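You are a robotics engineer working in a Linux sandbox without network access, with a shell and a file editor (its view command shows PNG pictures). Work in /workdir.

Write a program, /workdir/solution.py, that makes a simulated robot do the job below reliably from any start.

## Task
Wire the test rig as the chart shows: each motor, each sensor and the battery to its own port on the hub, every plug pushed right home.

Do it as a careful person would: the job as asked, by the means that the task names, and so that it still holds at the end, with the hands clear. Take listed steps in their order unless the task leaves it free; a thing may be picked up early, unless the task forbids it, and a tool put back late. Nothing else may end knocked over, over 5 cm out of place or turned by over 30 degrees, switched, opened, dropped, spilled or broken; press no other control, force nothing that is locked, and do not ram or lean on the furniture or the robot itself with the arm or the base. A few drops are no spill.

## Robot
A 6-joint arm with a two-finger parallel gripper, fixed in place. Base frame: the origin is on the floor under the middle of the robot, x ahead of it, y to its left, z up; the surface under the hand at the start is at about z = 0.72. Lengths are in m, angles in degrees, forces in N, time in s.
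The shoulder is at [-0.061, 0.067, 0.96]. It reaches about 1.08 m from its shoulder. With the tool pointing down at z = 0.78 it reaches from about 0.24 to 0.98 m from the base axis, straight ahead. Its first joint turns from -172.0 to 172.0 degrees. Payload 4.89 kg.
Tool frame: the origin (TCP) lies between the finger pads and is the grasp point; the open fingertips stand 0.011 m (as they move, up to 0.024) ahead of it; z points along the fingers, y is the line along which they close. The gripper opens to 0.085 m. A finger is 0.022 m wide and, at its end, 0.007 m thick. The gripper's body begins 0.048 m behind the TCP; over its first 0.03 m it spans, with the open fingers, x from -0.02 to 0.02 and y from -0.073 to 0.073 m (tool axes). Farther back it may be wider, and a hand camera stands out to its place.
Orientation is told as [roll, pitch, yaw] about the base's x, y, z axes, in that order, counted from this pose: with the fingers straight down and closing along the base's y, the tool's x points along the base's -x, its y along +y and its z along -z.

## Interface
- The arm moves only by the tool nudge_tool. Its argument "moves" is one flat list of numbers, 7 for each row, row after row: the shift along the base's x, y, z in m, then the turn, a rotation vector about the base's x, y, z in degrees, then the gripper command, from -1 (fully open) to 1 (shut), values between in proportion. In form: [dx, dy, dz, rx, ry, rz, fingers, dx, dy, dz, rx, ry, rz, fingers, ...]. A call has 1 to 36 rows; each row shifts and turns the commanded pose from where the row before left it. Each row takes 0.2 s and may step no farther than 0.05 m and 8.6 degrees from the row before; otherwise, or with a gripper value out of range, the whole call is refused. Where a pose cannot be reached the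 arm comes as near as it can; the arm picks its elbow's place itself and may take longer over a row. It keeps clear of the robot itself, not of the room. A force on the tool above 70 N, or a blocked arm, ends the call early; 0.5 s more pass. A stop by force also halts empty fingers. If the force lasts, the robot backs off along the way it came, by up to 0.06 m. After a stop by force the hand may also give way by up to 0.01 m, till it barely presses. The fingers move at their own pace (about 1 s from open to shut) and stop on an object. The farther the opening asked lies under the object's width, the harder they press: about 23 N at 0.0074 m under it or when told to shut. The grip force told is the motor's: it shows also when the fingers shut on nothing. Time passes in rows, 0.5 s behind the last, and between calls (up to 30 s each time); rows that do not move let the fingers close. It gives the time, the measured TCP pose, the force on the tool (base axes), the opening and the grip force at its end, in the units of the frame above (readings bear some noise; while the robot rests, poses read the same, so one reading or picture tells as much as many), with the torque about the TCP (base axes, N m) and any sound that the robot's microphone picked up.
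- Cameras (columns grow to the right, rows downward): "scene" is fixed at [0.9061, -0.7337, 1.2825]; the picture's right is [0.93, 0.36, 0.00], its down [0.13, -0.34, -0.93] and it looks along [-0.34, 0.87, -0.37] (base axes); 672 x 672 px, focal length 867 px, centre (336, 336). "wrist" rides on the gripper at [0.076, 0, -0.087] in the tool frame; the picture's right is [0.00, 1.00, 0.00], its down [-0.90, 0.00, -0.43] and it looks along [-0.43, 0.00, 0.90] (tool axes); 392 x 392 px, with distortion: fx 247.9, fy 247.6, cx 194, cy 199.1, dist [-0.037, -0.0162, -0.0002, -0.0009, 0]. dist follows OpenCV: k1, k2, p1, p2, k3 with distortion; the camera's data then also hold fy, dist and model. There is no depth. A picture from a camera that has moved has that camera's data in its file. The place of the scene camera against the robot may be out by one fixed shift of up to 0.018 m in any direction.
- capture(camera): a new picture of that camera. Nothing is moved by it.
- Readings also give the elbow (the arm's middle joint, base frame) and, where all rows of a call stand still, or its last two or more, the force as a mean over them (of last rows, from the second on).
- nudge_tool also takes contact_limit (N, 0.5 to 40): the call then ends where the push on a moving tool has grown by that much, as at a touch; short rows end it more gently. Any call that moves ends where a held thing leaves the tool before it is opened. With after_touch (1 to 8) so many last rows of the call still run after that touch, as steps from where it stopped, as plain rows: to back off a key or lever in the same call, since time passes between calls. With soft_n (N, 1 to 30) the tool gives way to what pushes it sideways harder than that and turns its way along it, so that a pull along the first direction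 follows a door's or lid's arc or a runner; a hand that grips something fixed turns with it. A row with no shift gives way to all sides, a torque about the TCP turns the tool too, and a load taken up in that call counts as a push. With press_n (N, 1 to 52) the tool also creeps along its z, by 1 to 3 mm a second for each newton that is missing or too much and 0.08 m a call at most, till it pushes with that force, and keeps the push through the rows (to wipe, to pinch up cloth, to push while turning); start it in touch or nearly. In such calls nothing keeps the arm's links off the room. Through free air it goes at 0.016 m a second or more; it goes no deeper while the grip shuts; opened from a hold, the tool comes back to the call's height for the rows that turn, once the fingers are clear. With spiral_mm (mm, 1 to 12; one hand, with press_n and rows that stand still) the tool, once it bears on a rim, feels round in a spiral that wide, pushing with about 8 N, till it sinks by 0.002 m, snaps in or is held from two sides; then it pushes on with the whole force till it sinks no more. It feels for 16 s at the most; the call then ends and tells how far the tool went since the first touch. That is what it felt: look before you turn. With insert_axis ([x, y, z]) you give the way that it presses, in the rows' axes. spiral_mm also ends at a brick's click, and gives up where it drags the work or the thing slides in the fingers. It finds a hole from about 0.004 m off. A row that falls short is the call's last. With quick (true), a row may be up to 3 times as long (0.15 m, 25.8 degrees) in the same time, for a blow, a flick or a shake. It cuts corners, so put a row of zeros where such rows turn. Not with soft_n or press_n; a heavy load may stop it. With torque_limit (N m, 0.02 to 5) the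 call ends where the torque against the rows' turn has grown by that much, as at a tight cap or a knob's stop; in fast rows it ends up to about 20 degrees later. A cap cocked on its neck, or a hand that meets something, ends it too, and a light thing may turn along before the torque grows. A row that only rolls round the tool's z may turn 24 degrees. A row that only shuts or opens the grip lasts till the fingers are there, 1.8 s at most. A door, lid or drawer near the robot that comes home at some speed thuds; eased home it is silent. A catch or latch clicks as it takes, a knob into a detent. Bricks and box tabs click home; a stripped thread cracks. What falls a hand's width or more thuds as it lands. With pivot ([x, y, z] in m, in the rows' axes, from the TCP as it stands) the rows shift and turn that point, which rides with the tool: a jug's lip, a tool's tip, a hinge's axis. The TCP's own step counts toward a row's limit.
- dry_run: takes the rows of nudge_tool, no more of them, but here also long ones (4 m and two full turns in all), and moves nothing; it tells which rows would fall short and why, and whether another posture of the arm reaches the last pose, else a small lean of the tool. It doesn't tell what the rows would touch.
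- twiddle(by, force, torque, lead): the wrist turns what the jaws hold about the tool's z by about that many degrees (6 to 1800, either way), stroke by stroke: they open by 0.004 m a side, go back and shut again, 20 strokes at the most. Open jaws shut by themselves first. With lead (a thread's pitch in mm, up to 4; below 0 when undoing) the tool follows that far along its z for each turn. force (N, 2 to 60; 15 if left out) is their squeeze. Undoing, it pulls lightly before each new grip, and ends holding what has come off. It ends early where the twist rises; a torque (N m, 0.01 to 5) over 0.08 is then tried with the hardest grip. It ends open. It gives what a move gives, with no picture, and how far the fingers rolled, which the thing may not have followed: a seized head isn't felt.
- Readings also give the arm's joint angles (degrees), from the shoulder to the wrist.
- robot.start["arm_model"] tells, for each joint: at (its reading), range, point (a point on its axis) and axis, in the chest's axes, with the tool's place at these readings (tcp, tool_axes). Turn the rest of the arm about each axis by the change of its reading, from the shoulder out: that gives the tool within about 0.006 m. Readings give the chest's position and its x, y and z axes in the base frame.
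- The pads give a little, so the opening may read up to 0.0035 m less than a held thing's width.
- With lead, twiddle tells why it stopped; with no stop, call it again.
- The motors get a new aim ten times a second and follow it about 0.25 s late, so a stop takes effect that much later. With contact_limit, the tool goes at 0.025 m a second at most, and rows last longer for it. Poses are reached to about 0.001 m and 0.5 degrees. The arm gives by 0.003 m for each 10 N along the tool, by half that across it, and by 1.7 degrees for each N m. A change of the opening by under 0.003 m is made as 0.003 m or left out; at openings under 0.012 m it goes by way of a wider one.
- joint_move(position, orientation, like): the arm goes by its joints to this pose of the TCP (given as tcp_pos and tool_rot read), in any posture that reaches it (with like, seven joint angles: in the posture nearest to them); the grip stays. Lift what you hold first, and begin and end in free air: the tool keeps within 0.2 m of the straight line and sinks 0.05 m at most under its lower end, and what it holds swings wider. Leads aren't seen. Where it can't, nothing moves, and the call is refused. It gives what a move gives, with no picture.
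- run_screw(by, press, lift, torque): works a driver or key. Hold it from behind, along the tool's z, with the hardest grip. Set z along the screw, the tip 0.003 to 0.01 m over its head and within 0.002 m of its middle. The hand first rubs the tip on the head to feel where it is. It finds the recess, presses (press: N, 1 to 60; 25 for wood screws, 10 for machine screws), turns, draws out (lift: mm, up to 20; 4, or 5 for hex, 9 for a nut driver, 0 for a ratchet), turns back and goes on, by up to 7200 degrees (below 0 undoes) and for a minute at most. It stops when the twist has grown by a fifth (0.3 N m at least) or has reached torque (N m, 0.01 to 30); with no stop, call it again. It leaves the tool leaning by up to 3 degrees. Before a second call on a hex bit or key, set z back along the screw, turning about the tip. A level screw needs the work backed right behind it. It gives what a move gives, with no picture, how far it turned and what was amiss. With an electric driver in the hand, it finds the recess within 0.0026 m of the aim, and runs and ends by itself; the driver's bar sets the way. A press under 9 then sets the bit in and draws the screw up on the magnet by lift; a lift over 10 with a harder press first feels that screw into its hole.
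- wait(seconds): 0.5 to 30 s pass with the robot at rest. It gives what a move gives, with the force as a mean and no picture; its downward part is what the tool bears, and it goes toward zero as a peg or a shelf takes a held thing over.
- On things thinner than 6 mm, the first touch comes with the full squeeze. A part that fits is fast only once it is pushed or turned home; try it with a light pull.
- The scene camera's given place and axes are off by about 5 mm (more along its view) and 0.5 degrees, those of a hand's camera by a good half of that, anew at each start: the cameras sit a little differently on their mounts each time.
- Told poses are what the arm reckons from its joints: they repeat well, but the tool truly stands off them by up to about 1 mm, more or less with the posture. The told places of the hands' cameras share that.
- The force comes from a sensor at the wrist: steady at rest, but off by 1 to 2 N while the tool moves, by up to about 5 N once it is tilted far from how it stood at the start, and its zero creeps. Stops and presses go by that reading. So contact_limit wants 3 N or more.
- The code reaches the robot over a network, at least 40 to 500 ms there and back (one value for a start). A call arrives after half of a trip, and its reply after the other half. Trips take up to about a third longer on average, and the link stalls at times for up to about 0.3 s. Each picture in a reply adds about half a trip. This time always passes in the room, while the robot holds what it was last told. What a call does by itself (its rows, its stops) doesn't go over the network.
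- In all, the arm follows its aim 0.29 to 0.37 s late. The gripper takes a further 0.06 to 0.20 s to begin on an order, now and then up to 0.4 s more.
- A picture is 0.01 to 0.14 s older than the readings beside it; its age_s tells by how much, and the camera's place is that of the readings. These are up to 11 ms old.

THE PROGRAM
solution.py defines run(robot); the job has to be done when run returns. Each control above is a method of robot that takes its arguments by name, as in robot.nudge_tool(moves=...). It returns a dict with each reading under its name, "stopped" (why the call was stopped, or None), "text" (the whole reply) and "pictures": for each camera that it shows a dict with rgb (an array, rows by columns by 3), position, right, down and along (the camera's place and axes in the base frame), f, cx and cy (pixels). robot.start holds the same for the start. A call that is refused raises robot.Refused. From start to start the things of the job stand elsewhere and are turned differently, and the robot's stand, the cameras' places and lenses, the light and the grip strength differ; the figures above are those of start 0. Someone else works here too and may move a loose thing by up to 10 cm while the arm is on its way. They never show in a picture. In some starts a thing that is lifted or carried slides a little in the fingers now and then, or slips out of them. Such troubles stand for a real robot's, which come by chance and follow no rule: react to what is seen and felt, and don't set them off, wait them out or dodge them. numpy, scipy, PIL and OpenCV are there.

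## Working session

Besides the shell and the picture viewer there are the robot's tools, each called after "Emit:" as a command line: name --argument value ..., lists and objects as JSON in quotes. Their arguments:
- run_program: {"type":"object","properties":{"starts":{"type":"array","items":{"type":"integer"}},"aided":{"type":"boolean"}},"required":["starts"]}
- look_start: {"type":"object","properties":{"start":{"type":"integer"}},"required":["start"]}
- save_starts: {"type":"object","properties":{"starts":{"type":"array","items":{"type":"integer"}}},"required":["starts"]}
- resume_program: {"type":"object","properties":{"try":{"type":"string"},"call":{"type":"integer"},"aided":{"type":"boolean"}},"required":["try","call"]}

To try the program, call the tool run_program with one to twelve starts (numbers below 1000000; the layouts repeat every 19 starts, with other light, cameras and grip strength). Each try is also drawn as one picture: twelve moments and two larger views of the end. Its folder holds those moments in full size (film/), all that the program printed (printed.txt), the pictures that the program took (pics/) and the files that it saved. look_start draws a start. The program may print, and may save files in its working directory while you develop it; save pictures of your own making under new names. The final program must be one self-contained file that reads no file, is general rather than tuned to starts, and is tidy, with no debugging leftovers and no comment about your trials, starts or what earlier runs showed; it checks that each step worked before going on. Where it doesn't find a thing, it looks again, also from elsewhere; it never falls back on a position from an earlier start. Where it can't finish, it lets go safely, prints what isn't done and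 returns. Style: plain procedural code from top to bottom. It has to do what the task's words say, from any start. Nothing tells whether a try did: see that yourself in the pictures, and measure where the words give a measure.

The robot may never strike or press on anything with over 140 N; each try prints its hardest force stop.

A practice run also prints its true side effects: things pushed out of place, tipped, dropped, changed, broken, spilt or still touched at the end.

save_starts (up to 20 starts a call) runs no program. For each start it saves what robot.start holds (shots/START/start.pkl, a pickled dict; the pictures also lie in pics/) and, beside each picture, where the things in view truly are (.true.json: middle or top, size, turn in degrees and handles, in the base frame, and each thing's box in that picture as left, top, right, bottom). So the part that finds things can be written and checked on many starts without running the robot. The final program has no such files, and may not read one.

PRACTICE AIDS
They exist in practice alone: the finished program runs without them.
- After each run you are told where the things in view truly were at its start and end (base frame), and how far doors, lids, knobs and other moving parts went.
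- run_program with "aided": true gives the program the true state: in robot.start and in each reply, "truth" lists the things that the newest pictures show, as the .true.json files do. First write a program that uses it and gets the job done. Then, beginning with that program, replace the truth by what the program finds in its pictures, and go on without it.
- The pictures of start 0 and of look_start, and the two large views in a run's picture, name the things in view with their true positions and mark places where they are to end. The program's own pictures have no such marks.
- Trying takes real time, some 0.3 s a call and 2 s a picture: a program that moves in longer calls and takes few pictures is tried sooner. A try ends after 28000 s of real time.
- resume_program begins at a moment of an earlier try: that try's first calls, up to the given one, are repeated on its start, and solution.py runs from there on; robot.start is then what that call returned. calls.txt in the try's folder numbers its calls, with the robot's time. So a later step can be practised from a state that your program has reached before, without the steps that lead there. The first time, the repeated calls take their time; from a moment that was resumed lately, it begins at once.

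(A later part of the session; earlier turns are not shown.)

```bash
cd /workdir; ls; wc -l src/*.py; cat src/p0_head.py src/p1_motion.py src/p2_camera.py
```

```text
__pycache__
a1.py
a2.py
a3.py
a4.py
a5.py
a6.py
a7.py
b1.py
b2.py
b3.py
b4.py
b5.py
b6.py
brief.py
cal0.pkl
calls.py
exp_base.py
maps.py
mk.sh
off.py
pics
pics.py
runs
sheet.py
shots
solution.py
src
src_old1
start0
v
   59 src/dbg_tail.py
   68 src/p0_head.py
   76 src/p1_motion.py
   90 src/p2_camera.py
  117 src/p3_rig.py
   76 src/p3z_chart.py
  237 src/p4_map.py
   93 src/p5_leads.py
  185 src/p6_pick.py
  130 src/p7_insert.py
   89 src/p8_plan.py
   14 src/x_collect.py
 1234 total
"""Wire the test rig as its chart shows.

The hand camera is calibrated on the rig's ports and the chart is read. Then,
lead by lead, the loose plugs are found and their cables traced, and each plug
is picked up from above and pushed level into its port until it snaps home.

All planning is done in the rig's frame: the origin lies on the table under the
hub's PWR port, x points into the ports, y to the left and z up (m, degrees).
"""
import itertools

import cv2
import numpy as np
from scipy import ndimage
from scipy.optimize import least_squares, linear_sum_assignment
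from scipy.spatial.transform import Rotation

BLUE, RED, YELLOW = 0, 1, 2
COLOUR_NAMES = ("blue", "red", "yellow")

# The rig's ports from left to right: place along the rig, colour.
PORTS = {
    "LEFT": (0.332, BLUE), "RIGHT": (0.257, BLUE), "ARM": (0.182, BLUE),
    "M1": (0.102, BLUE), "M2": (0.068, BLUE), "M3": (0.034, BLUE), "PWR": (0.0, RED),
    "S1": (-0.034, YELLOW), "S2": (-0.068, YELLOW), "S3": (-0.102, YELLOW),
    "BATTERY": (-0.185, RED), "TOUCH": (-0.260, YELLOW), "COLOUR": (-0.322, YELLOW), "RANGE": (-0.384, YELLOW),
}
DEVICES = ("LEFT", "RIGHT", "ARM", "BATTERY", "TOUCH", "COLOUR", "RANGE")
TABLE_Z = 0.72
PORT_Z = 0.032
BEZEL = (0.026, 0.020)
HOLES = ((0.014, 0.010), (0.0066, 0.0066), (0.017, 0.007))

BODY = np.array([0.028, 0.018, 0.015])      # a plug's body: length, width, height
NOSE = (0.012, 0.009, 0.009)                # by colour
RELIEF = 0.009
CABLE = 0.412                               # between the two strain reliefs
CORNERS = np.array(list(itertools.product((-1, 1), repeat=3)))

FULL_OPEN = 0.085
TIP = 0.0238                                # how far the nearly shut fingertips stand below the TCP
RIG_TOP = 0.076


def turn(yaw=0.0, pitch=0.0, roll=0.0):
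    return Rotation.from_euler("xyz", [roll, pitch, yaw], degrees=True).as_matrix()


def heading(yaw):
    return np.array([np.cos(np.radians(yaw)), np.sin(np.radians(yaw)), 0.0])


def wrap(angle):
    return (angle + 180.0) % 360.0 - 180.0


def port_place(name):
    return np.array([0.0, PORTS[name][0], PORT_Z])



def seated_pose(name):
    return np.array([-BODY[0] / 2, PORTS[name][0], PORT_Z, 0.0, 0.0, 0.0])


def on_plug(pose, points):
    """Points given in a plug's frame (x toward the nose), in the rig's; pose: x, y, z, yaw, pitch, roll."""
    return pose[:3] + np.asarray(points) @ turn(*pose[3:]).T


# ---------------------------------------------------------------- moving the arm

def rig_frame(job):
    """The rig's origin and axes in the base frame."""
    return job["rig"][:3], turn(job["rig"][3])


def tool_pose(job):
    """The measured place, yaw, pitch and roll of the tool in the rig's frame; the yaw counts on through half turns."""
    origin, axes = rig_frame(job)
    roll, pitch, yaw = job["reply"]["tool_rot"]
    joints = job["reply"]["joint angles"]
    wound = joints[0] - joints[-1]
    return np.array([*((job["reply"]["tcp_pos"] - origin) @ axes), wound + wrap(yaw - wound) - job["rig"][3], pitch, roll])


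def tool_force(job):
    return np.array(job["reply"]["contact_force"]) @ rig_frame(job)[1]


def wrist_allows(job, place, yaw):
    origin, axes = rig_frame(job)
    x, y, _ = origin + axes @ place[:3]
    return abs(np.degrees(np.arctan2(y, x)) - 8 - job["rig"][3] - yaw) < 160


def send_rows(job, steps, width, options):
    """Sends steps (shift and turn in the base frame) and notes what is heard; False if the arm was stopped."""
    if width is not None:
        job["width"] = width
    grip = np.clip(1.0 - 2.0 * job["width"] / FULL_OPEN, -1.0, 1.0)
    for first in range(0, len(steps), 36):
        rows = [float(value) for step in steps[first:first + 36] for value in (*step, grip)]
        job["reply"] = job["robot"].nudge_tool(moves=rows, **options)
        job["heard"] += " ".join(line for line in job["reply"]["text"].splitlines() if "heard" in line)
        if job["reply"]["stopped"]:
            return False
    return True


def move(job, place, yaw=0.0, pitch=0.0, roll=0.0, width=None, step=0.04, rest=0, **options):
    """Moves in a straight line to a pose in the rig's frame; False if the arm was stopped."""
    start, axes = tool_pose(job), rig_frame(job)[1]
    change = np.array([*place[:3], yaw, pitch, roll]) - start
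    count = int(max(1, np.ceil(np.linalg.norm(change[:3]) / step), np.ceil(np.abs(change[3:]).sum() / 8.0)))
    turns = [axes @ turn(*(start + change * i / count)[3:]) for i in range(count + 1)]
    steps = [(*(axes @ change[:3] / count), *Rotation.from_matrix(after @ before.T).as_rotvec(degrees=True))
             for before, after in zip(turns, turns[1:])]
    return send_rows(job, steps + [np.zeros(6)] * rest, width, options)


def shift(job, by, width=None, step=0.02, rest=0, **options):
    """Shifts the commanded pose without turning it; False if the arm was stopped."""
    by = rig_frame(job)[1] @ np.asarray(by, float)
    count = int(max(1, np.ceil(np.linalg.norm(by) / step)))
    return send_rows(job, [(*(by / count), 0, 0, 0)] * count + [np.zeros(6)] * rest, width, options)


def home_in(job, place, yaw=0.0, pitch=0.0):
    """Corrects the tool's pose in free air till it reads right."""
    for _ in range(3):
        error = np.abs(tool_pose(job) - [*place[:3], yaw, pitch, 0])
        if error[:3].max() < 0.0005 and error[3:].max() < 0.6:
            break
        move(job, place, yaw, pitch, step=0.005, rest=1)


def rise(job, height):
    shift(job, (0, 0, max(height - tool_pose(job)[2], 0.0)), step=0.03)


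def set_grip(job, width):
    shift(job, (0, 0, 0), width=width)
    return job["reply"]["gripper_width"]

# ---------------------------------------------------------------- pictures

def make_view(picture, on_hand, opening=FULL_OPEN):
    """A picture with how blue, red and yellow each pixel is (about 1 on a plug, 0 on wood)."""
    rgb = cv2.GaussianBlur(picture["rgb"].astype(np.float32), (0, 0), 0.6)
    red, green, blue = cv2.split(rgb)
    warmth = (green - blue) / (green + 15)
    flush = (red - green) / (red + 20)
    wood = (red > 45) & (warmth > 0.05) & (warmth < 0.55) & (flush > 0) & (flush < 0.33)
    wood_warmth = float(np.median(warmth[wood])) if wood.any() else 0.25
    wood_flush = float(np.median(flush[wood])) if wood.any() else 0.15
    ground = cv2.morphologyEx(cv2.GaussianBlur(warmth, (0, 0), 2), cv2.MORPH_OPEN, np.ones((75, 75), np.uint8))
    ground = np.maximum(ground, wood_warmth)
    tints = [((blue - red) / (blue + 20) + 0.05) / 0.6,
             (flush - wood_flush) / (0.66 - wood_flush),
             (warmth - ground) / np.maximum(0.80 - ground, 0.25) * np.clip((0.48 - flush) / 0.12, 0, 1)]
    return dict(picture, smooth=rgb, tint=np.clip(np.dstack(tints), 0, 1.2).astype(np.float32),
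                contrast=(blue - red, red - green, green - blue / (1 - 0.8 * wood_warmth)),
                on_hand=on_hand, opening=opening)


def look(job, camera="wrist"):
    """A new view, with the pixels marked that seated plugs hide."""
    picture = job["robot"].capture(camera=camera)["pictures"][camera]
    view = make_view(picture, camera == "wrist", job["reply"]["gripper_width"])
    view["hidden"] = np.zeros(view["rgb"].shape[:2], np.uint8)
    for name in job["seated"]:
        pixels = project(job, view, on_plug(seated_pose(name), CORNERS * (BODY / 2 + 0.0015)))
        if np.abs(pixels).max() < 2000:
            cv2.fillConvexPoly(view["hidden"], cv2.convexHull(np.round(pixels).astype(np.int32)), 1)
    return view


def camera_pose(job, view):
    """A view's place and axes (right, down, along) in the rig's frame."""
    place = np.array(view["position"], float)
    axes = np.column_stack([view["right"], view["down"], view["along"]])
    if view["on_hand"]:
        place = place + axes @ job["mount"][:3]
        axes = axes @ Rotation.from_rotvec(job["mount"][3:]).as_matrix()
    origin, rig_axes = rig_frame(job)
    return (place - origin) @ rig_axes, rig_axes.T @ axes


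def project(job, view, points):
    """Pixels of points in the rig's frame; far outside the picture for those out of sight."""
    place, axes = camera_pose(job, view)
    local = (points - place) @ axes
    depth = np.maximum(local[..., 2], 1e-3)
    x, y = local[..., 0] / depth, local[..., 1] / depth
    k1, k2, p1, p2 = view.get("dist", (0, 0, 0, 0))[:4]
    r2 = np.minimum(x * x + y * y, 1.6)
    gain = 1 + k1 * r2 + k2 * r2 * r2
    x, y = x * gain + 2 * p1 * x * y + p2 * (r2 + 2 * x * x), y * gain + p1 * (r2 + 2 * y * y) + 2 * p2 * x * y
    pixels = np.stack([view["cx"] - 0.5 + view["f"] * x, view["cy"] - 0.5 + view.get("fy", view["f"]) * y], -1)
    return np.where(local[..., 2:] > 0.02, np.clip(pixels, -9999, 9999), -9999.0)


def point_at_height(job, view, pixel, height):
    place, axes = camera_pose(job, view)
    matrix = np.array([[view["f"], 0, view["cx"] - 0.5], [0, view.get("fy", view["f"]), view["cy"] - 0.5], [0, 0, 1]])
    flat = cv2.undistortPoints(np.array([[pixel]], float), matrix, np.array(view.get("dist", [0.0] * 5), float))
    ray = axes @ np.append(flat.ravel(), 1.0)
    return place + ray * (height - place[2]) / min(ray[2], -1e-3)


def sample(image, pixels):
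    """Bilinear samples of an image at an array of pixels; 0 outside."""
    flat = pixels.reshape(-1, 2).astype(np.float32)
    rows = -(-len(flat) // 1024)
    grid = np.zeros((rows * 1024, 2), np.float32)
    grid[:len(flat)] = flat
    values = cv2.remap(image, grid.reshape(rows, 1024, 2), None, cv2.INTER_LINEAR)
    return values.reshape(rows * 1024, -1)[:len(flat)].reshape(pixels.shape[:-1] + image.shape[2:])


def in_sight(view, pixels):
    """Which pixels lie in the picture and are not hidden by the gripper or a seated plug."""
    rows, columns = view["rgb"].shape[:2]
    u, v = pixels[..., 0], pixels[..., 1]
    inside = (u > 1) & (u < columns - 2) & (v > 1) & (v < rows - 2)
    if "hidden" in view:
        inside &= view["hidden"][np.clip(v, 0, rows - 1).astype(int), np.clip(u, 0, columns - 1).astype(int)] == 0
    if not view["on_hand"]:
        return inside
    gap = view["f"] * view["opening"] / 2 / 0.145 - 8
    tips = view["cy"] + 12 + 16 * (view["opening"] / FULL_OPEN) ** 2
    return inside & ((v < tips) | ((np.abs(u - view["cx"]) < gap) & (v < rows - 60)))
```

```bash
cd /workdir; cat src/p3_rig.py src/p3z_chart.py
```

```text
# ---------------------------------------------------------------- finding the rig

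def spot_rig(job, view):
    """Looks for the row of ports, tried on every red patch; gives a score and the rig's pose."""
    base = dict(job, rig=np.array([0.0, 0.0, TABLE_Z, 0.0]))
    places = np.array([port_place(name) for name in PORTS])
    colours = np.repeat([colour for _, colour in PORTS.values()], 4)
    rims = (places[:, None] + [[0, 0.0105, 0], [0, -0.0105, 0], [0, 0, 0.007], [0, 0, -0.007]]).reshape(-1, 3)
    casing = (places[:, None] + [[0, 0.017, 0], [0, -0.017, 0], [0, 0, -0.017]]).reshape(-1, 3)
    bright = view["smooth"].max(2)
    dark = np.clip(1.6 - 2 * bright / np.median(bright), 0, 1).astype(np.float32)
    tint = cv2.GaussianBlur(np.minimum(view["tint"], 0.6) / 0.6, (0, 0), 1.0)
    count, _, stats, centres = cv2.connectedComponentsWithStats((view["tint"][..., RED] > 0.45).astype(np.uint8))
    patches = sorted((i for i in range(1, count) if 8 < stats[i, 4] < 2500), key=lambda i: -stats[i, 4])[:25]
    yaws = np.arange(-180.0, 180.0, 0.75)
    turns = Rotation.from_euler("z", yaws[:, None], degrees=True).as_matrix()
    eye = camera_pose(base, view)[0]
    best = (0.0, None)
    rises = (0.0,) if view["on_hand"] else (-0.024, -0.012, 0.0, 0.012, 0.024)
    for patch, name, rise in itertools.product(patches, ("PWR", "BATTERY"), rises):
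        anchor = point_at_height(base, view, centres[patch], PORT_Z + rise)
        if np.linalg.norm(anchor[:2]) > 1.3:
            continue
        on_rims, on_casing = (project(base, view, anchor + np.einsum("aij,pj->api", turns, points - port_place(name)))
                              for points in (rims, casing))
        lit = sample(tint, on_rims)[:, np.arange(len(rims)), colours].reshape(len(yaws), -1, 4).mean(2)
        framed = sample(dark, on_casing).reshape(len(yaws), -1, 3).mean(2)
        scores = (lit * framed).sum(1) * (turns[:, :, 0] @ (anchor - eye) > 0)
        i = int(scores.argmax())
        if scores[i] > best[0]:
            origin = anchor - turns[i] @ port_place(name)
            best = (float(scores[i]), np.array([origin[0], origin[1], TABLE_Z, yaws[i]]))
    return best


def match_port(job, view, name, reach):
    """The pixel of a port's middle, sought within reach of where it is expected, or None."""
    centre, colour, cell = port_place(name), PORTS[name][1], 0.00025
    ray = centre - camera_pose(job, view)[0]
    corners = project(job, view, centre + [[0, y, z] for y in (-0.015, 0.015) for z in (-0.012, 0.012)])
    if np.linalg.norm(ray) > 0.36 or ray[0] < 0.38 * np.linalg.norm(ray) or not in_sight(view, corners).all():
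        return None
    half, slack = 56, int(reach / cell)
    z, y = np.mgrid[-half - slack:half + slack + 1, -half - slack:half + slack + 1] * cell
    patch = sample(view["contrast"][colour], project(job, view, centre + np.stack([0 * y, y, z], -1)))
    z, y = np.abs(np.mgrid[-half:half + 1, -half:half + 1] * cell)
    ring = (y < BEZEL[0] / 2) & (z < BEZEL[1] / 2) & ~((y < HOLES[colour][0] / 2) & (z < HOLES[colour][1] / 2))
    match = cv2.matchTemplate(patch, cv2.GaussianBlur(ring.astype(np.float32), (0, 0), 4), cv2.TM_CCOEFF_NORMED)
    _, score, _, (column, row) = cv2.minMaxLoc(match)
    if score < 0.8 or not (0 < column < 2 * slack and 0 < row < 2 * slack):
        return None
    offset = [index - slack + (a - c) / (2 * min(a - 2 * b + c, -1e-9))
              for index, (a, b, c) in ((column, match[row, column - 1:column + 2]), (row, match[row - 1:row + 2, column]))]
    return project(job, view, centre + np.array([0, *offset]) * cell)


def adjust_rig(job, views, reach):
    """Fits the rig's pose and the hand camera's mount to the ports seen; gives their number and the misfit."""
    found = []
    for view in views:
        pixels = {name: match_port(job, view, name, reach) for name in PORTS}
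        names = [name for name in PORTS if pixels[name] is not None]
        if names:
            found.append((view, np.array([port_place(name) for name in names]), np.array([pixels[name] for name in names])))
    if not found:
        return 0, np.inf

    def misfit(values):
        trial = dict(job, rig=values[:4], mount=values[4:])
        errors = [(project(trial, view, places) - pixels).ravel() for view, places, pixels in found]
        expected = np.append(values[4:] / [0.004, 0.004, 0.007, 0.007, 0.007, 0.007], (values[2] - TABLE_Z) / 0.004)
        return np.concatenate(errors + [0.4 * expected])

    fit = least_squares(misfit, np.append(job["rig"], job["mount"]), loss="soft_l1", f_scale=0.5,
                        x_scale=[0.001] * 3 + [0.1] + [0.001] * 6)
    job["rig"], job["mount"] = fit.x[:4], fit.x[4:]
    return sum(len(places) for _, places, _ in found), float(np.median(np.abs(fit.fun)))


def find_rig(job):
    """Finds the rig roughly, from the first pictures or else by looking round with the hand."""
    views = [make_view(picture, camera == "wrist") for camera, picture in job["robot"].start["pictures"].items()]
    bearing = np.degrees(np.arctan2(*job["reply"]["tcp_pos"][1::-1]))
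    for swing in (0, 35, 70, -35, -70, -105, 105):
        score, pose = max((spot_rig(job, view) for view in views), key=lambda found: found[0])
        if score > 3.0:
            job["rig"] = pose
            move(job, (-0.2, 0.0, 0.30), width=FULL_OPEN)
            move(job, (-0.14, 0.0, 0.20), pitch=-20, rest=1)
            view = look(job)
            score, pose = spot_rig(job, view)
            if score > 3.0:
                job["rig"] = pose
                if adjust_rig(job, [view], 0.012)[0] >= 4:
                    return [view]
            move(job, (-0.2, 0.0, 0.32))
        job["rig"] = np.array([0.0, 0.0, TABLE_Z, 0.0])
        way = float(np.clip(bearing + swing, -150, 150))
        move(job, 0.42 * heading(way) + [0, 0, 0.36], yaw=way, pitch=-15, width=FULL_OPEN, rest=1)
        views = [look(job), look(job, "scene")]
    return []


def calibrate(job, views):
    """Looks at the ports from many sides, which fixes both the rig's pose and the camera's mount."""
    for y in (0.0, 0.24, -0.26):
        for aside, height, yaw, pitch in ((0.04, 0.125, -35, -15), (0.0, 0.13, 0, -28), (-0.04, 0.125, 35, -15)):
            move(job, (-0.075, y + aside, height), yaw, pitch, rest=1)
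            views.append(look(job))
        adjust_rig(job, views, 0.008)
    for y in (-0.35, -0.225, -0.068, 0.068, 0.22, 0.30):
        move(job, (-0.06, y, 0.09), rest=1)
        views.append(look(job))
    count, misfit = adjust_rig(job, views, 0.004)
    return count >= 25 and misfit < 0.6



# ---------------------------------------------------------------- reading the chart

def chart_rows(view):
    """The chart's rows from the top as (colour, left label, right label); none unless all are seen."""
    lines, tint = [], view["tint"][::-1, ::-1]
    for colour in (BLUE, RED, YELLOW):
        strength = cv2.morphologyEx(view["contrast"][colour][::-1, ::-1], cv2.MORPH_TOPHAT, np.ones((21, 1), np.uint8))
        coloured = (strength > 22) & (tint[..., colour] > 0.1)
        count, patches, stats, _ = cv2.connectedComponentsWithStats(coloured.astype(np.uint8))
        for i in range(1, count):
            if not (70 < stats[i, 2] < 260 and stats[i, 3] < 0.25 * stats[i, 2]):
                continue
            rows, columns = np.nonzero(patches == i)
            tints = np.percentile(tint[rows, columns], 90, axis=0)
            if tints.argmax() == colour and tints[colour] > 0.4:
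                firm = columns[strength[rows, columns] > 0.5 * np.percentile(strength[rows, columns], 90)]
                ends = np.array([firm.min() - 0.5, firm.max() + 0.5])
                lines.append((colour, np.column_stack([ends, np.polyval(np.polyfit(columns, rows, 1), ends)])))
    usual = np.median([ends[:, 0] for _, ends in lines], 0) if lines else None
    lines = sorted((line for line in lines if np.abs(line[1][:, 0] - usual).max() < 0.18 * (usual[1] - usual[0])),
                   key=lambda line: line[1][:, 1].mean())[:len(DEVICES)]
    if len(lines) < len(DEVICES):
        return []
    upright = np.float32([(x, 20 + 40 * row) for row in range(len(lines)) for x in (150, 400)])
    warp = cv2.findHomography(np.float32([ends for _, ends in lines]).reshape(-1, 2), upright)[0]
    grey = np.ascontiguousarray(view["rgb"][::-1, ::-1].mean(2), np.float32)
    sheet = cv2.warpPerspective(grey, warp, (500, 40 * len(lines)), flags=cv2.INTER_CUBIC).reshape(len(lines), 40, 500)
    return [(colour, row[8:33, 24:148], row[8:33, 403:477]) for (colour, _), row in zip(lines, sheet)]


def likeness(label, word):
    """How well a label's lettering matches a word, at whatever width and height suit it best."""
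    ink = np.zeros((120, 80 * len(word) + 40), np.uint8)
    cv2.putText(ink, word, (20, 95), cv2.FONT_HERSHEY_SIMPLEX, 3, 255, 11, cv2.LINE_AA)
    if word.endswith("1"):
        stem = cv2.boundingRect(ink)[0] + cv2.boundingRect(ink)[2] - 6
        cv2.line(ink, (stem - 17, 95), (stem + 17, 95), 255, 11)
    left, top, wide, high = cv2.boundingRect(ink)
    ink = ink[top:top + high, left:left + wide].astype(np.float32)
    best = -1.0
    for tall, stretch in itertools.product((15, 17, 19), np.arange(0.9, 1.5, 0.05)):
        size = (int(stretch * tall * wide / high), tall)
        if size[0] + 4 <= label.shape[1]:
            pattern = cv2.GaussianBlur(np.pad(cv2.resize(ink, size, interpolation=cv2.INTER_AREA), 2), (0, 0), 1.2)
            best = max(best, float(cv2.matchTemplate(label, pattern, cv2.TM_CCOEFF_NORMED).max()))
    return best


def read_column(labels, words):
    """Which word each label shows, and by how much that reading beats the next best."""
    scores = np.array([[likeness(label, word) for word in words] for label in labels])
    ranked = sorted(((scores[range(len(words)), order].sum(), order) for order in itertools.permutations(range(len(words)))), reverse=True)
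    margin = ranked[0][0] - ranked[1][0] if len(ranked) > 1 else 1.0
    return [words[i] for i in ranked[0][1]], margin if ranked[0][0] > 0.5 * len(words) else 0.0


def read_chart(job):
    """The pairs of ports that the chart joins; empty if it cannot be read with certainty."""
    for x, y, z, pitch in ((-0.05, 0.0, 0.235, -61), (-0.02, 0.0, 0.245, -58), (-0.05, -0.07, 0.24, -63),
                           (-0.05, 0.07, 0.24, -63), (-0.12, 0.0, 0.24, -66), (-0.08, 0.0, 0.29, -56)):
        move(job, (x, y, z), pitch=pitch, rest=1)
        rows, links, margins = chart_rows(look(job)), [], []
        for colour in (BLUE, RED, YELLOW):
            names = [name for name in PORTS if PORTS[name][1] == colour]
            own = [row for row in rows if row[0] == colour]
            if 2 * len(own) != len(names):
                break
            devices, first = read_column([row[1] for row in own], [name for name in names if name in DEVICES])
            sockets, second = read_column([row[2] for row in own], [name for name in names if name not in DEVICES])
            links += zip(devices, sockets)
            margins += [first, second]
        if len(links) == len(DEVICES) and min(margins) > 0.08:
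            return links
    return []
```

```bash
cd /workdir; cat src/p4_map.py src/p5_leads.py
```

```text
# ---------------------------------------------------------------- the map of the leads

MAP_CORNER = np.array([0.03, 0.60])     # x and y of the first cell; rows run to -x, columns to -y
MAP_SHAPE = (520, 1240)
CELL = 0.001
LEVELS = (0.002, 0.0075, 0.014, 0.020, 0.026, 0.032)


def to_cell(points):
    """Map pixels (column, row) of points in the rig's frame."""
    return ((MAP_CORNER - np.asarray(points)[..., :2]) / CELL)[..., ::-1]


def steepness(job, view, points):
    ray = points - camera_pose(job, view)[0]
    return (-ray[..., 2] / np.linalg.norm(ray, axis=-1)).astype(np.float32)


def agree(total, weights, weakest):
    """How surely a colour is at a place, from the views' weighted sum and the view that shows it least."""
    return np.minimum(total / np.maximum(weights, 1e-6)[..., None], 1.5 * weakest + 0.08)


def clutter_at(job, views, points):
    """How surely some lead is at these points, by all views that see them."""
    total, weights, weakest = 0.0, 0.0, 2.0
    for view in views:
        pixels = project(job, view, points)
        weight = in_sight(view, pixels) * np.maximum(steepness(job, view, points), 0) ** 6
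        weight = weight * (weight > 0.04)
        values = sample(view["tint"], pixels).max(-1, keepdims=True)
        total, weights = total + values * weight[..., None], weights + weight
        weakest = np.minimum(weakest, values + 2.0 * (weight == 0)[..., None])
    return agree(total, weights, weakest)[..., 0]


def build_map(job, views):
    """Level slices through the room over the table that tell how surely each colour is there."""
    rows, columns = np.mgrid[:MAP_SHAPE[0]:4, :MAP_SHAPE[1]:4] + 1.5
    flat = np.dstack([MAP_CORNER[0] - rows * CELL, MAP_CORNER[1] - columns * CELL, 0 * rows])
    slices = []
    for level in LEVELS:
        total, weakest = np.zeros((*MAP_SHAPE, 3), np.float32), np.full((*MAP_SHAPE, 3), 2.0, np.float32)
        weights, witnesses = np.zeros((2, *MAP_SHAPE), np.float32)
        for view in views:
            pixels = project(job, view, flat + [0, 0, level]).astype(np.float32)
            steep = steepness(job, view, flat + [0, 0, level])
            left, top, wide, high = cv2.boundingRect((in_sight(view, pixels) & (steep > 0.62)).astype(np.uint8))
            if wide < 2 or high < 2:
                continue
            pixels, steep = (cv2.resize(coarse[top:top + high, left:left + wide], None, fx=4, fy=4) for coarse in (pixels, steep))
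            part = np.s_[4 * top + 2:4 * (top + high) - 2, 4 * left + 2:4 * (left + wide) - 2]
            pixels, steep = np.ascontiguousarray(pixels[2:-2, 2:-2]), steep[2:-2, 2:-2]
            seen = in_sight(view, pixels) & (steep > 0.62)
            values = cv2.remap(view["tint"], pixels, None, cv2.INTER_LINEAR)
            weight = seen * steep ** 6
            total[part] += values * weight[..., None]
            weights[part] += weight
            witnesses[part] += seen
            weakest[part] = np.minimum(weakest[part], values + np.float32(2) * ~seen[..., None])
        slices.append(agree(total, weights, weakest) * (witnesses >= (1 if level < 0.015 else 2))[..., None])
    slices = np.array(slices, np.float32)
    slices[:, :int(MAP_CORNER[0] / CELL) + 9, int((MAP_CORNER[1] - 0.36) / CELL):int((MAP_CORNER[1] + 0.41) / CELL)] = 0
    strongest = cv2.dilate(slices[:3].max(0), np.ones((41, 41), np.uint8))
    return np.clip(slices / np.clip(cv2.blur(strongest, (21, 21)), 0.6, 1.0), 0, 1)


def from_above(slices):
    return (slices * (1 - 4 * np.float32(LEVELS))[:, None, None, None]).max(0)


# ---------------------------------------------------------------- finding plugs

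def outline_edges(job, view, colour, pose, reach):
    """Where a plug's outline is seen near that of the posed model, and the share of it that was found."""
    rounding = 0.0015
    corners = CORNERS * (BODY / 2 - rounding)
    pixels = project(job, view, on_plug(pose, corners))
    place, axes = camera_pose(job, view)
    scale = view["f"] / max((pose[:3] - place) @ axes[:, 2], 0.02)
    if pixels.min() < -50 or pixels.max() > 500:
        return None
    hull = cv2.convexHull(pixels.astype(np.float32), returnPoints=False).ravel()
    points, normals = [], []
    for a, b in zip(hull, np.roll(hull, -1)):
        side = pixels[b] - pixels[a]
        length = np.linalg.norm(side)
        normal = np.array([side[1], -side[0]]) / max(length, 1e-6)
        normal *= np.sign(normal @ (pixels[a] - pixels.mean(0)))
        for share in (np.arange(int(length / 1.5)) + 0.5) / max(int(length / 1.5), 1):
            points.append(corners[a] + share * (corners[b] - corners[a]))
            normals.append(normal)
    if not points:
        return None
    points, normals = np.array(points), np.array(normals)
    rim = project(job, view, on_plug(pose, points)) + normals * rounding * scale
    tail = project(job, view, on_plug(pose, [[-BODY[0] / 2 - back, 0, 0] for back in np.linspace(0, 0.016, 9)]))
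    usable = np.linalg.norm(rim[:, None] - tail, axis=2).min(1) > 0.0048 * scale
    usable &= in_sight(view, rim + 2 * normals) | view.get("holding", False)
    steps = np.arange(-reach * scale - 2.5, reach * scale + 2.5, 0.25)
    lines = rim[:, None] + steps[:, None] * normals[:, None]
    strength = sample(view["contrast"][colour], lines)
    tint = sample(view["tint"], lines)
    fall = (strength[:, :-4] - strength[:, 4:])[:, 6:-6]
    inner, outer = tint[:, :-16], tint[:, 16:]
    clean = (inner[..., colour] - outer[..., colour] > 0.28) & (np.delete(outer, colour, 2).max(2) < 0.45)
    if view.get("holding"):
        clean |= (strength[:, 16:] < 0.5 * strength[:, :-16]) & (inner[..., colour] > 0.45)
    middle = (steps[:-4] + steps[4:])[6:-6] / 2
    best = (fall * clean * np.exp(-0.5 * (middle / (reach * scale)) ** 2)).argmax(1)
    rows = np.arange(len(rim))
    found = usable & clean[rows, best] & (fall[rows, best] > 4)
    weight = np.maximum(fall - 0.5 * fall[rows, best, None], 0) * (np.abs(middle - middle[best, None]) < 1.6)
    offset = (weight @ middle) / np.maximum(weight.sum(1), 1e-6)
    seen = rim + normals * (offset - rounding * scale)[:, None]
    return points[found], normals[found], seen[found], int(usable.sum())


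def fit_plug(job, views, colour, pose, spread, reaches=(0.004, 0.0025, 0.0015)):
    """Fits a plug's pose to its outline in the views; gives the pose and the share of the outline that fits."""
    guess, spread, share = np.array(pose, float), np.array(spread, float), 0.0
    pose = guess
    for reach in reaches:
        edges = [(view, found) for view in views if (found := outline_edges(job, view, colour, pose, reach))]
        if sum(len(found[0]) for _, found in edges) < 10:
            return pose, 0.0

        def misfit(change):
            return np.concatenate([((project(job, view, on_plug(guess + change * spread, points)) - seen) * normals).sum(1)
                                   for view, (points, normals, seen, _) in edges])

        def softened(change):
            errors = misfit(change)
            return np.append(np.sign(errors) * 0.6 * np.sqrt(np.log1p((errors / 0.6) ** 2)), 0.6 * change)

        change = least_squares(softened, (pose - guess) / spread, method="lm", max_nfev=80).x
        pose = guess + change * spread
        share = float((np.abs(misfit(change)) < 0.9).sum() / sum(found[3] for _, found in edges))
    return pose, share


def nearest_views(job, views, place, count):
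    seeing = [view for view in views if in_sight(view, project(job, view, place[:3] + np.zeros((1, 3))))[0]]
    return sorted(seeing, key=lambda view: -steepness(job, view, place[:3]))[:count]


def spot_plugs(job, views, slices, colour, count):
    """Up to count loose plugs of a colour, the surest first."""
    top, low, above = slices[2, ..., colour], slices[1, ..., colour], from_above(slices)
    others = np.delete(above, colour, 2).max(2)
    solid = np.maximum(top, 0.7 * others * (cv2.blur(top, (15, 15)) > 0.25)).astype(np.float32)
    rows, columns = np.nonzero((cv2.blur(top, (15, 15)) > 0.45)[::2, ::2])
    if not len(rows):
        return []
    places = MAP_CORNER - 2 * CELL * np.column_stack([rows, columns])
    parts = [(solid, 1.5, list(itertools.product((-12, -6, 0, 6, 12), (-7, 0, 7)))),
             (top, -1.0, [(x, y) for x in (-12, -6, 0, 6, 12) for y in (-12, 12)] + [(17, y) for y in (-7, 0, 7)] + [(-18, -8), (-18, 8)]),
             (np.maximum(low, 0.6 * others), 0.4, [(-17, 0), (-20, 0), (-23, 0)]),
             (np.maximum(cv2.dilate(above[..., colour], np.ones((3, 3))), 0.6 * others), 0.3, [(-27, 0), (-31, 0), (-35, 0)])]
    yaws = np.arange(-180, 180, 7.5)
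    scores = np.zeros((len(yaws), len(places)))
    for (i, yaw), (image, weight, offsets) in itertools.product(enumerate(yaws), parts):
        points = places[:, None] + 0.001 * np.array(offsets) @ turn(yaw)[:2, :2].T
        scores[i] += weight * sample(image, to_cell(points)).mean(1)
    plugs = []
    while len(plugs) < count + 2 and scores.max() > 0.95:
        i, j = np.unravel_index(scores.argmax(), scores.shape)
        pose = np.array([*places[j], BODY[2] / 2, yaws[i], 0, 0])
        close = nearest_views(job, views, pose, 4)
        pose, share = fit_plug(job, close, colour, pose, (0.004, 0.004, 0.0008, 10, 2, 2), (0.004, 0.002))
        plugs.append(dict(colour=colour, pose=pose, port=None, sureness=float(scores[i, j] + 1.5 * share)))
        local = np.abs((places - pose[:2]) @ turn(pose[3])[:2, :2])
        scores[:, ((local[:, 0] < 0.021) & (local[:, 1] < 0.014)) | (np.linalg.norm(places - places[j], axis=1) < 0.008)] = 0
    return sorted((plug for plug in plugs if plug["sureness"] > 1.5), key=lambda plug: -plug["sureness"])[:count]


# ---------------------------------------------------------------- tracing cables

STRIDE = 0.005


def cable_end(plug):
    return on_plug(plug["pose"], [-BODY[0] / 2 - RELIEF, 0, 0])[:2]


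def cable_gains(slices, colour):
    """What a stride over each cell earns: 3 on a cable's middle, 2 where another colour may hide it."""
    above = from_above(slices)
    own = cv2.GaussianBlur(above[..., colour], (0, 0), 1.2)
    own = own / np.clip(cv2.dilate(own, np.ones((7, 7), np.uint8)), 0.5, 1.0)
    hidden = cv2.dilate(np.delete(above, colour, 2).max(2), np.ones((3, 3), np.uint8))
    return np.maximum(5.0 * np.clip(own - 0.3, 0, 0.6), 2.0 * np.clip(2 * hidden - 0.4, 0, 1)).astype(np.float32)


def follow_cable(gains, plug, length):
    """The likely ways of a plug's cable: for each stride their places, headings, costs and earlier strides."""
    bends = np.radians(np.arange(-28, 29, 4.0))
    places = cable_end(plug) + np.outer([-0.001, 0, 0.001], heading(plug["pose"][3] + 90)[:2])
    angles, totals = np.full(3, np.radians(plug["pose"][3] + 180)), np.zeros(3)
    strides = [(places, angles, totals, np.zeros(3, int))]
    for _ in range(int(length / STRIDE)):
        parent = np.repeat(np.arange(len(places)), len(bends))
        angles = (angles[:, None] + bends).ravel()
        stride = STRIDE * np.column_stack([np.cos(angles), np.sin(angles)])
        places = places[parent] + stride
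        cost = 3.0 - (sample(gains, to_cell(places)) + sample(gains, to_cell(places - stride / 2))) / 2
        totals = (totals[:, None] + (bends / np.radians(16)) ** 2).ravel() + cost
        order = np.flatnonzero(totals < totals.min() + 35)
        order = order[np.argsort(totals[order])]
        cells = np.round(np.column_stack([places[order] / 0.002, np.degrees(angles[order]) / 8])).astype(np.int64)
        keep = order[np.sort(np.unique(cells @ [1 << 24, 1 << 12, 1], return_index=True)[1])[:1200]]
        places, angles, totals = places[keep], angles[keep], totals[keep]
        strides.append((places, angles, totals, parent[keep]))
    return strides


def way_back(strides, index):
    """The points of the way that ends at this index in the last stride."""
    points = []
    for places, _, _, parent in strides[::-1]:
        points.append(places[index])
        index = parent[index]
    return np.array(points[::-1])


def way_to(strides, plug):
    """The cost and the points of the best way that enters this plug after about one cable's length."""
    best = (np.inf, 0, 0)
    for count in range(int((CABLE - 0.06) / STRIDE), len(strides)):
        places, angles, totals, _ = strides[count]
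        ahead, aside = ((cable_end(plug) - places) @ turn(plug["pose"][3])[:2, :2]).T
        kink = wrap(np.degrees(angles) - plug["pose"][3])
        wrong = np.abs(count * STRIDE + ahead - CABLE) / 0.008
        costs = totals + (aside / 0.002) ** 2 + (kink / 18) ** 2 + np.minimum(wrong, 2) * wrong + 1e3 * (np.abs(ahead) > 0.004)
        best = min(best, (float(costs.min()), count, int(costs.argmin())))
    return best[0], way_back(strides[:best[1] + 1], best[2])


# ---------------------------------------------------------------- keeping track of the leads

def pairings(items):
    if len(items) < 2:
        yield ()
    for other in items[1:]:
        for rest in pairings([item for item in items[1:] if item != other]):
            yield ((items[0], other),) + rest


def ports_of(colour):
    return [name for name in PORTS if PORTS[name][1] == colour]


def folded_cost(first, second):
    """How unlike the two ends of a folded lead two plugs lie."""
    if first["pose"] is None or second["pose"] is None:
        return 10.0
    ahead, aside = (second["pose"][:2] - first["pose"][:2]) @ turn(first["pose"][3])[:2, :2]
    twist = wrap(second["pose"][3] - first["pose"][3])
    return min(20.0, (twist / 10) ** 2 + (ahead / 0.012) ** 2 + (max(abs(aside) - 0.055, 0) / 0.012) ** 2)


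def moved_cost(before, now):
    """How unlikely it is that a plug seen now is the one that was seen before."""
    if before["port"] or now["port"]:
        return 0.0 if before["port"] == now["port"] else 1e3
    if before["pose"] is None or now["pose"] is None:
        return 8.0
    way = np.linalg.norm(before["pose"][:2] - now["pose"][:2]) + 0.0005 * abs(wrap(before["pose"][3] - now["pose"][3]))
    return way / 0.03 if before.get("stirred") else 10 * (1 - np.exp(-way / 0.015)) + way / 0.025


def update_leads(job, slices, colour, loose):
    """Takes in the plugs of a colour, traces their cables and weighs anew which two are ends of one lead."""
    plugs = [dict(colour=colour, pose=seated_pose(name), port=name) for name in ports_of(colour) if name in job["seated"]] + loose
    plugs += [dict(colour=colour, pose=None, port=None) for _ in range(len(ports_of(colour)) - len(plugs))]
    gains, numbers, traced = cable_gains(slices, colour), list(range(len(plugs))), {}
    seen = [i for i in numbers if plugs[i]["pose"] is not None]
    for i in seen:
        strides = follow_cable(gains, plugs[i], CABLE + 0.04 if i != seen[-1] else 0.12)
        plugs[i]["cable"] = way_back(strides[:24], 0)
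        traced.update({(i, j): way_to(strides, plugs[j]) for j in seen if j > i})
    odds = {pairs: sum(min(traced.get(pair, [50.0])[0], 60.0) for pair in pairs) for pairs in pairings(numbers)}
    least = min(odds.values())
    odds = {pairs: 0.1 * (cost - least) + min(max(cost - least - 8, 0), 25) for pairs, cost in odds.items()}
    if colour in job["plugs"]:
        moved = np.array([[moved_cost(before, now) for now in plugs] for before in job["plugs"][colour]])
        earlier = dict.fromkeys(odds, np.inf)
        for order in itertools.permutations(numbers):
            cost = moved[numbers, order].sum()
            for pairs, before in job["odds"][colour].items() if cost < 1e3 else ():
                now = tuple(sorted(tuple(sorted((order[i], order[j]))) for i, j in pairs))
                earlier[now] = min(earlier[now], before + cost)
    else:
        earlier = {pairs: sum(folded_cost(plugs[i], plugs[j]) for i, j in pairs) for pairs in odds}
    odds = {pairs: cost + earlier[pairs] for pairs, cost in odds.items()}
    best = min(odds, key=odds.get)
    job["plugs"][colour], job["odds"][colour] = plugs, {pairs: min(cost - odds[best], 60) for pairs, cost in odds.items()}
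    for i, j in best:
        plugs[i]["mate"], plugs[j]["mate"] = plugs[j], plugs[i]
        if traced.get((i, j), [np.inf])[0] < 60:
            plugs[i]["cable"], plugs[j]["cable"] = traced[i, j][1], traced[i, j][1][::-1]


def survey(job, colours):
    """Looks over the leads of these colours; where a plug is missing, again from more places."""
    span = [PORTS[name][0] for colour in colours for name in ports_of(colour)]
    span += [y for colour in colours for plug in job["plugs"].get(colour, ()) if plug["pose"] is not None for y in plug["cable"][:, 1]]
    left, right = min(max(span) + 0.03, 0.45), max(min(span) - 0.03, -0.48)
    ys = np.linspace(left, right, max(3, int((left - right) / 0.2) + 2))
    wider = np.linspace(min(left + 0.1, 0.5), max(right - 0.1, -0.52), len(ys) + 1)
    views = []
    rise(job, 0.11)
    for rows in (((-0.08, ys), (-0.25, ys)), ((-0.16, wider), (-0.02, wider))):
        for x, line in rows:
            for y in sorted(line, reverse=bool(tool_pose(job)[1] > line.mean())):
                move(job, (x, y, 0.19), width=FULL_OPEN, rest=1)
                views.append(look(job))
        slices = build_map(job, views)
        wanted = {colour: len(set(ports_of(colour)) - set(job["seated"])) for colour in colours}
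        loose = {colour: spot_plugs(job, views, slices, colour, wanted[colour]) if wanted[colour] else [] for colour in colours}
        if all(sum(plug["sureness"] > 2.1 for plug in loose[colour]) == wanted[colour] for colour in colours):
            break
    job["views"], job["clutter"] = views, from_above(slices).max(2)
    for colour in colours:
        update_leads(job, slices, colour, loose[colour])


def all_plugs(job):
    return [plug for plugs in job["plugs"].values() for plug in plugs if plug["pose"] is not None]
```

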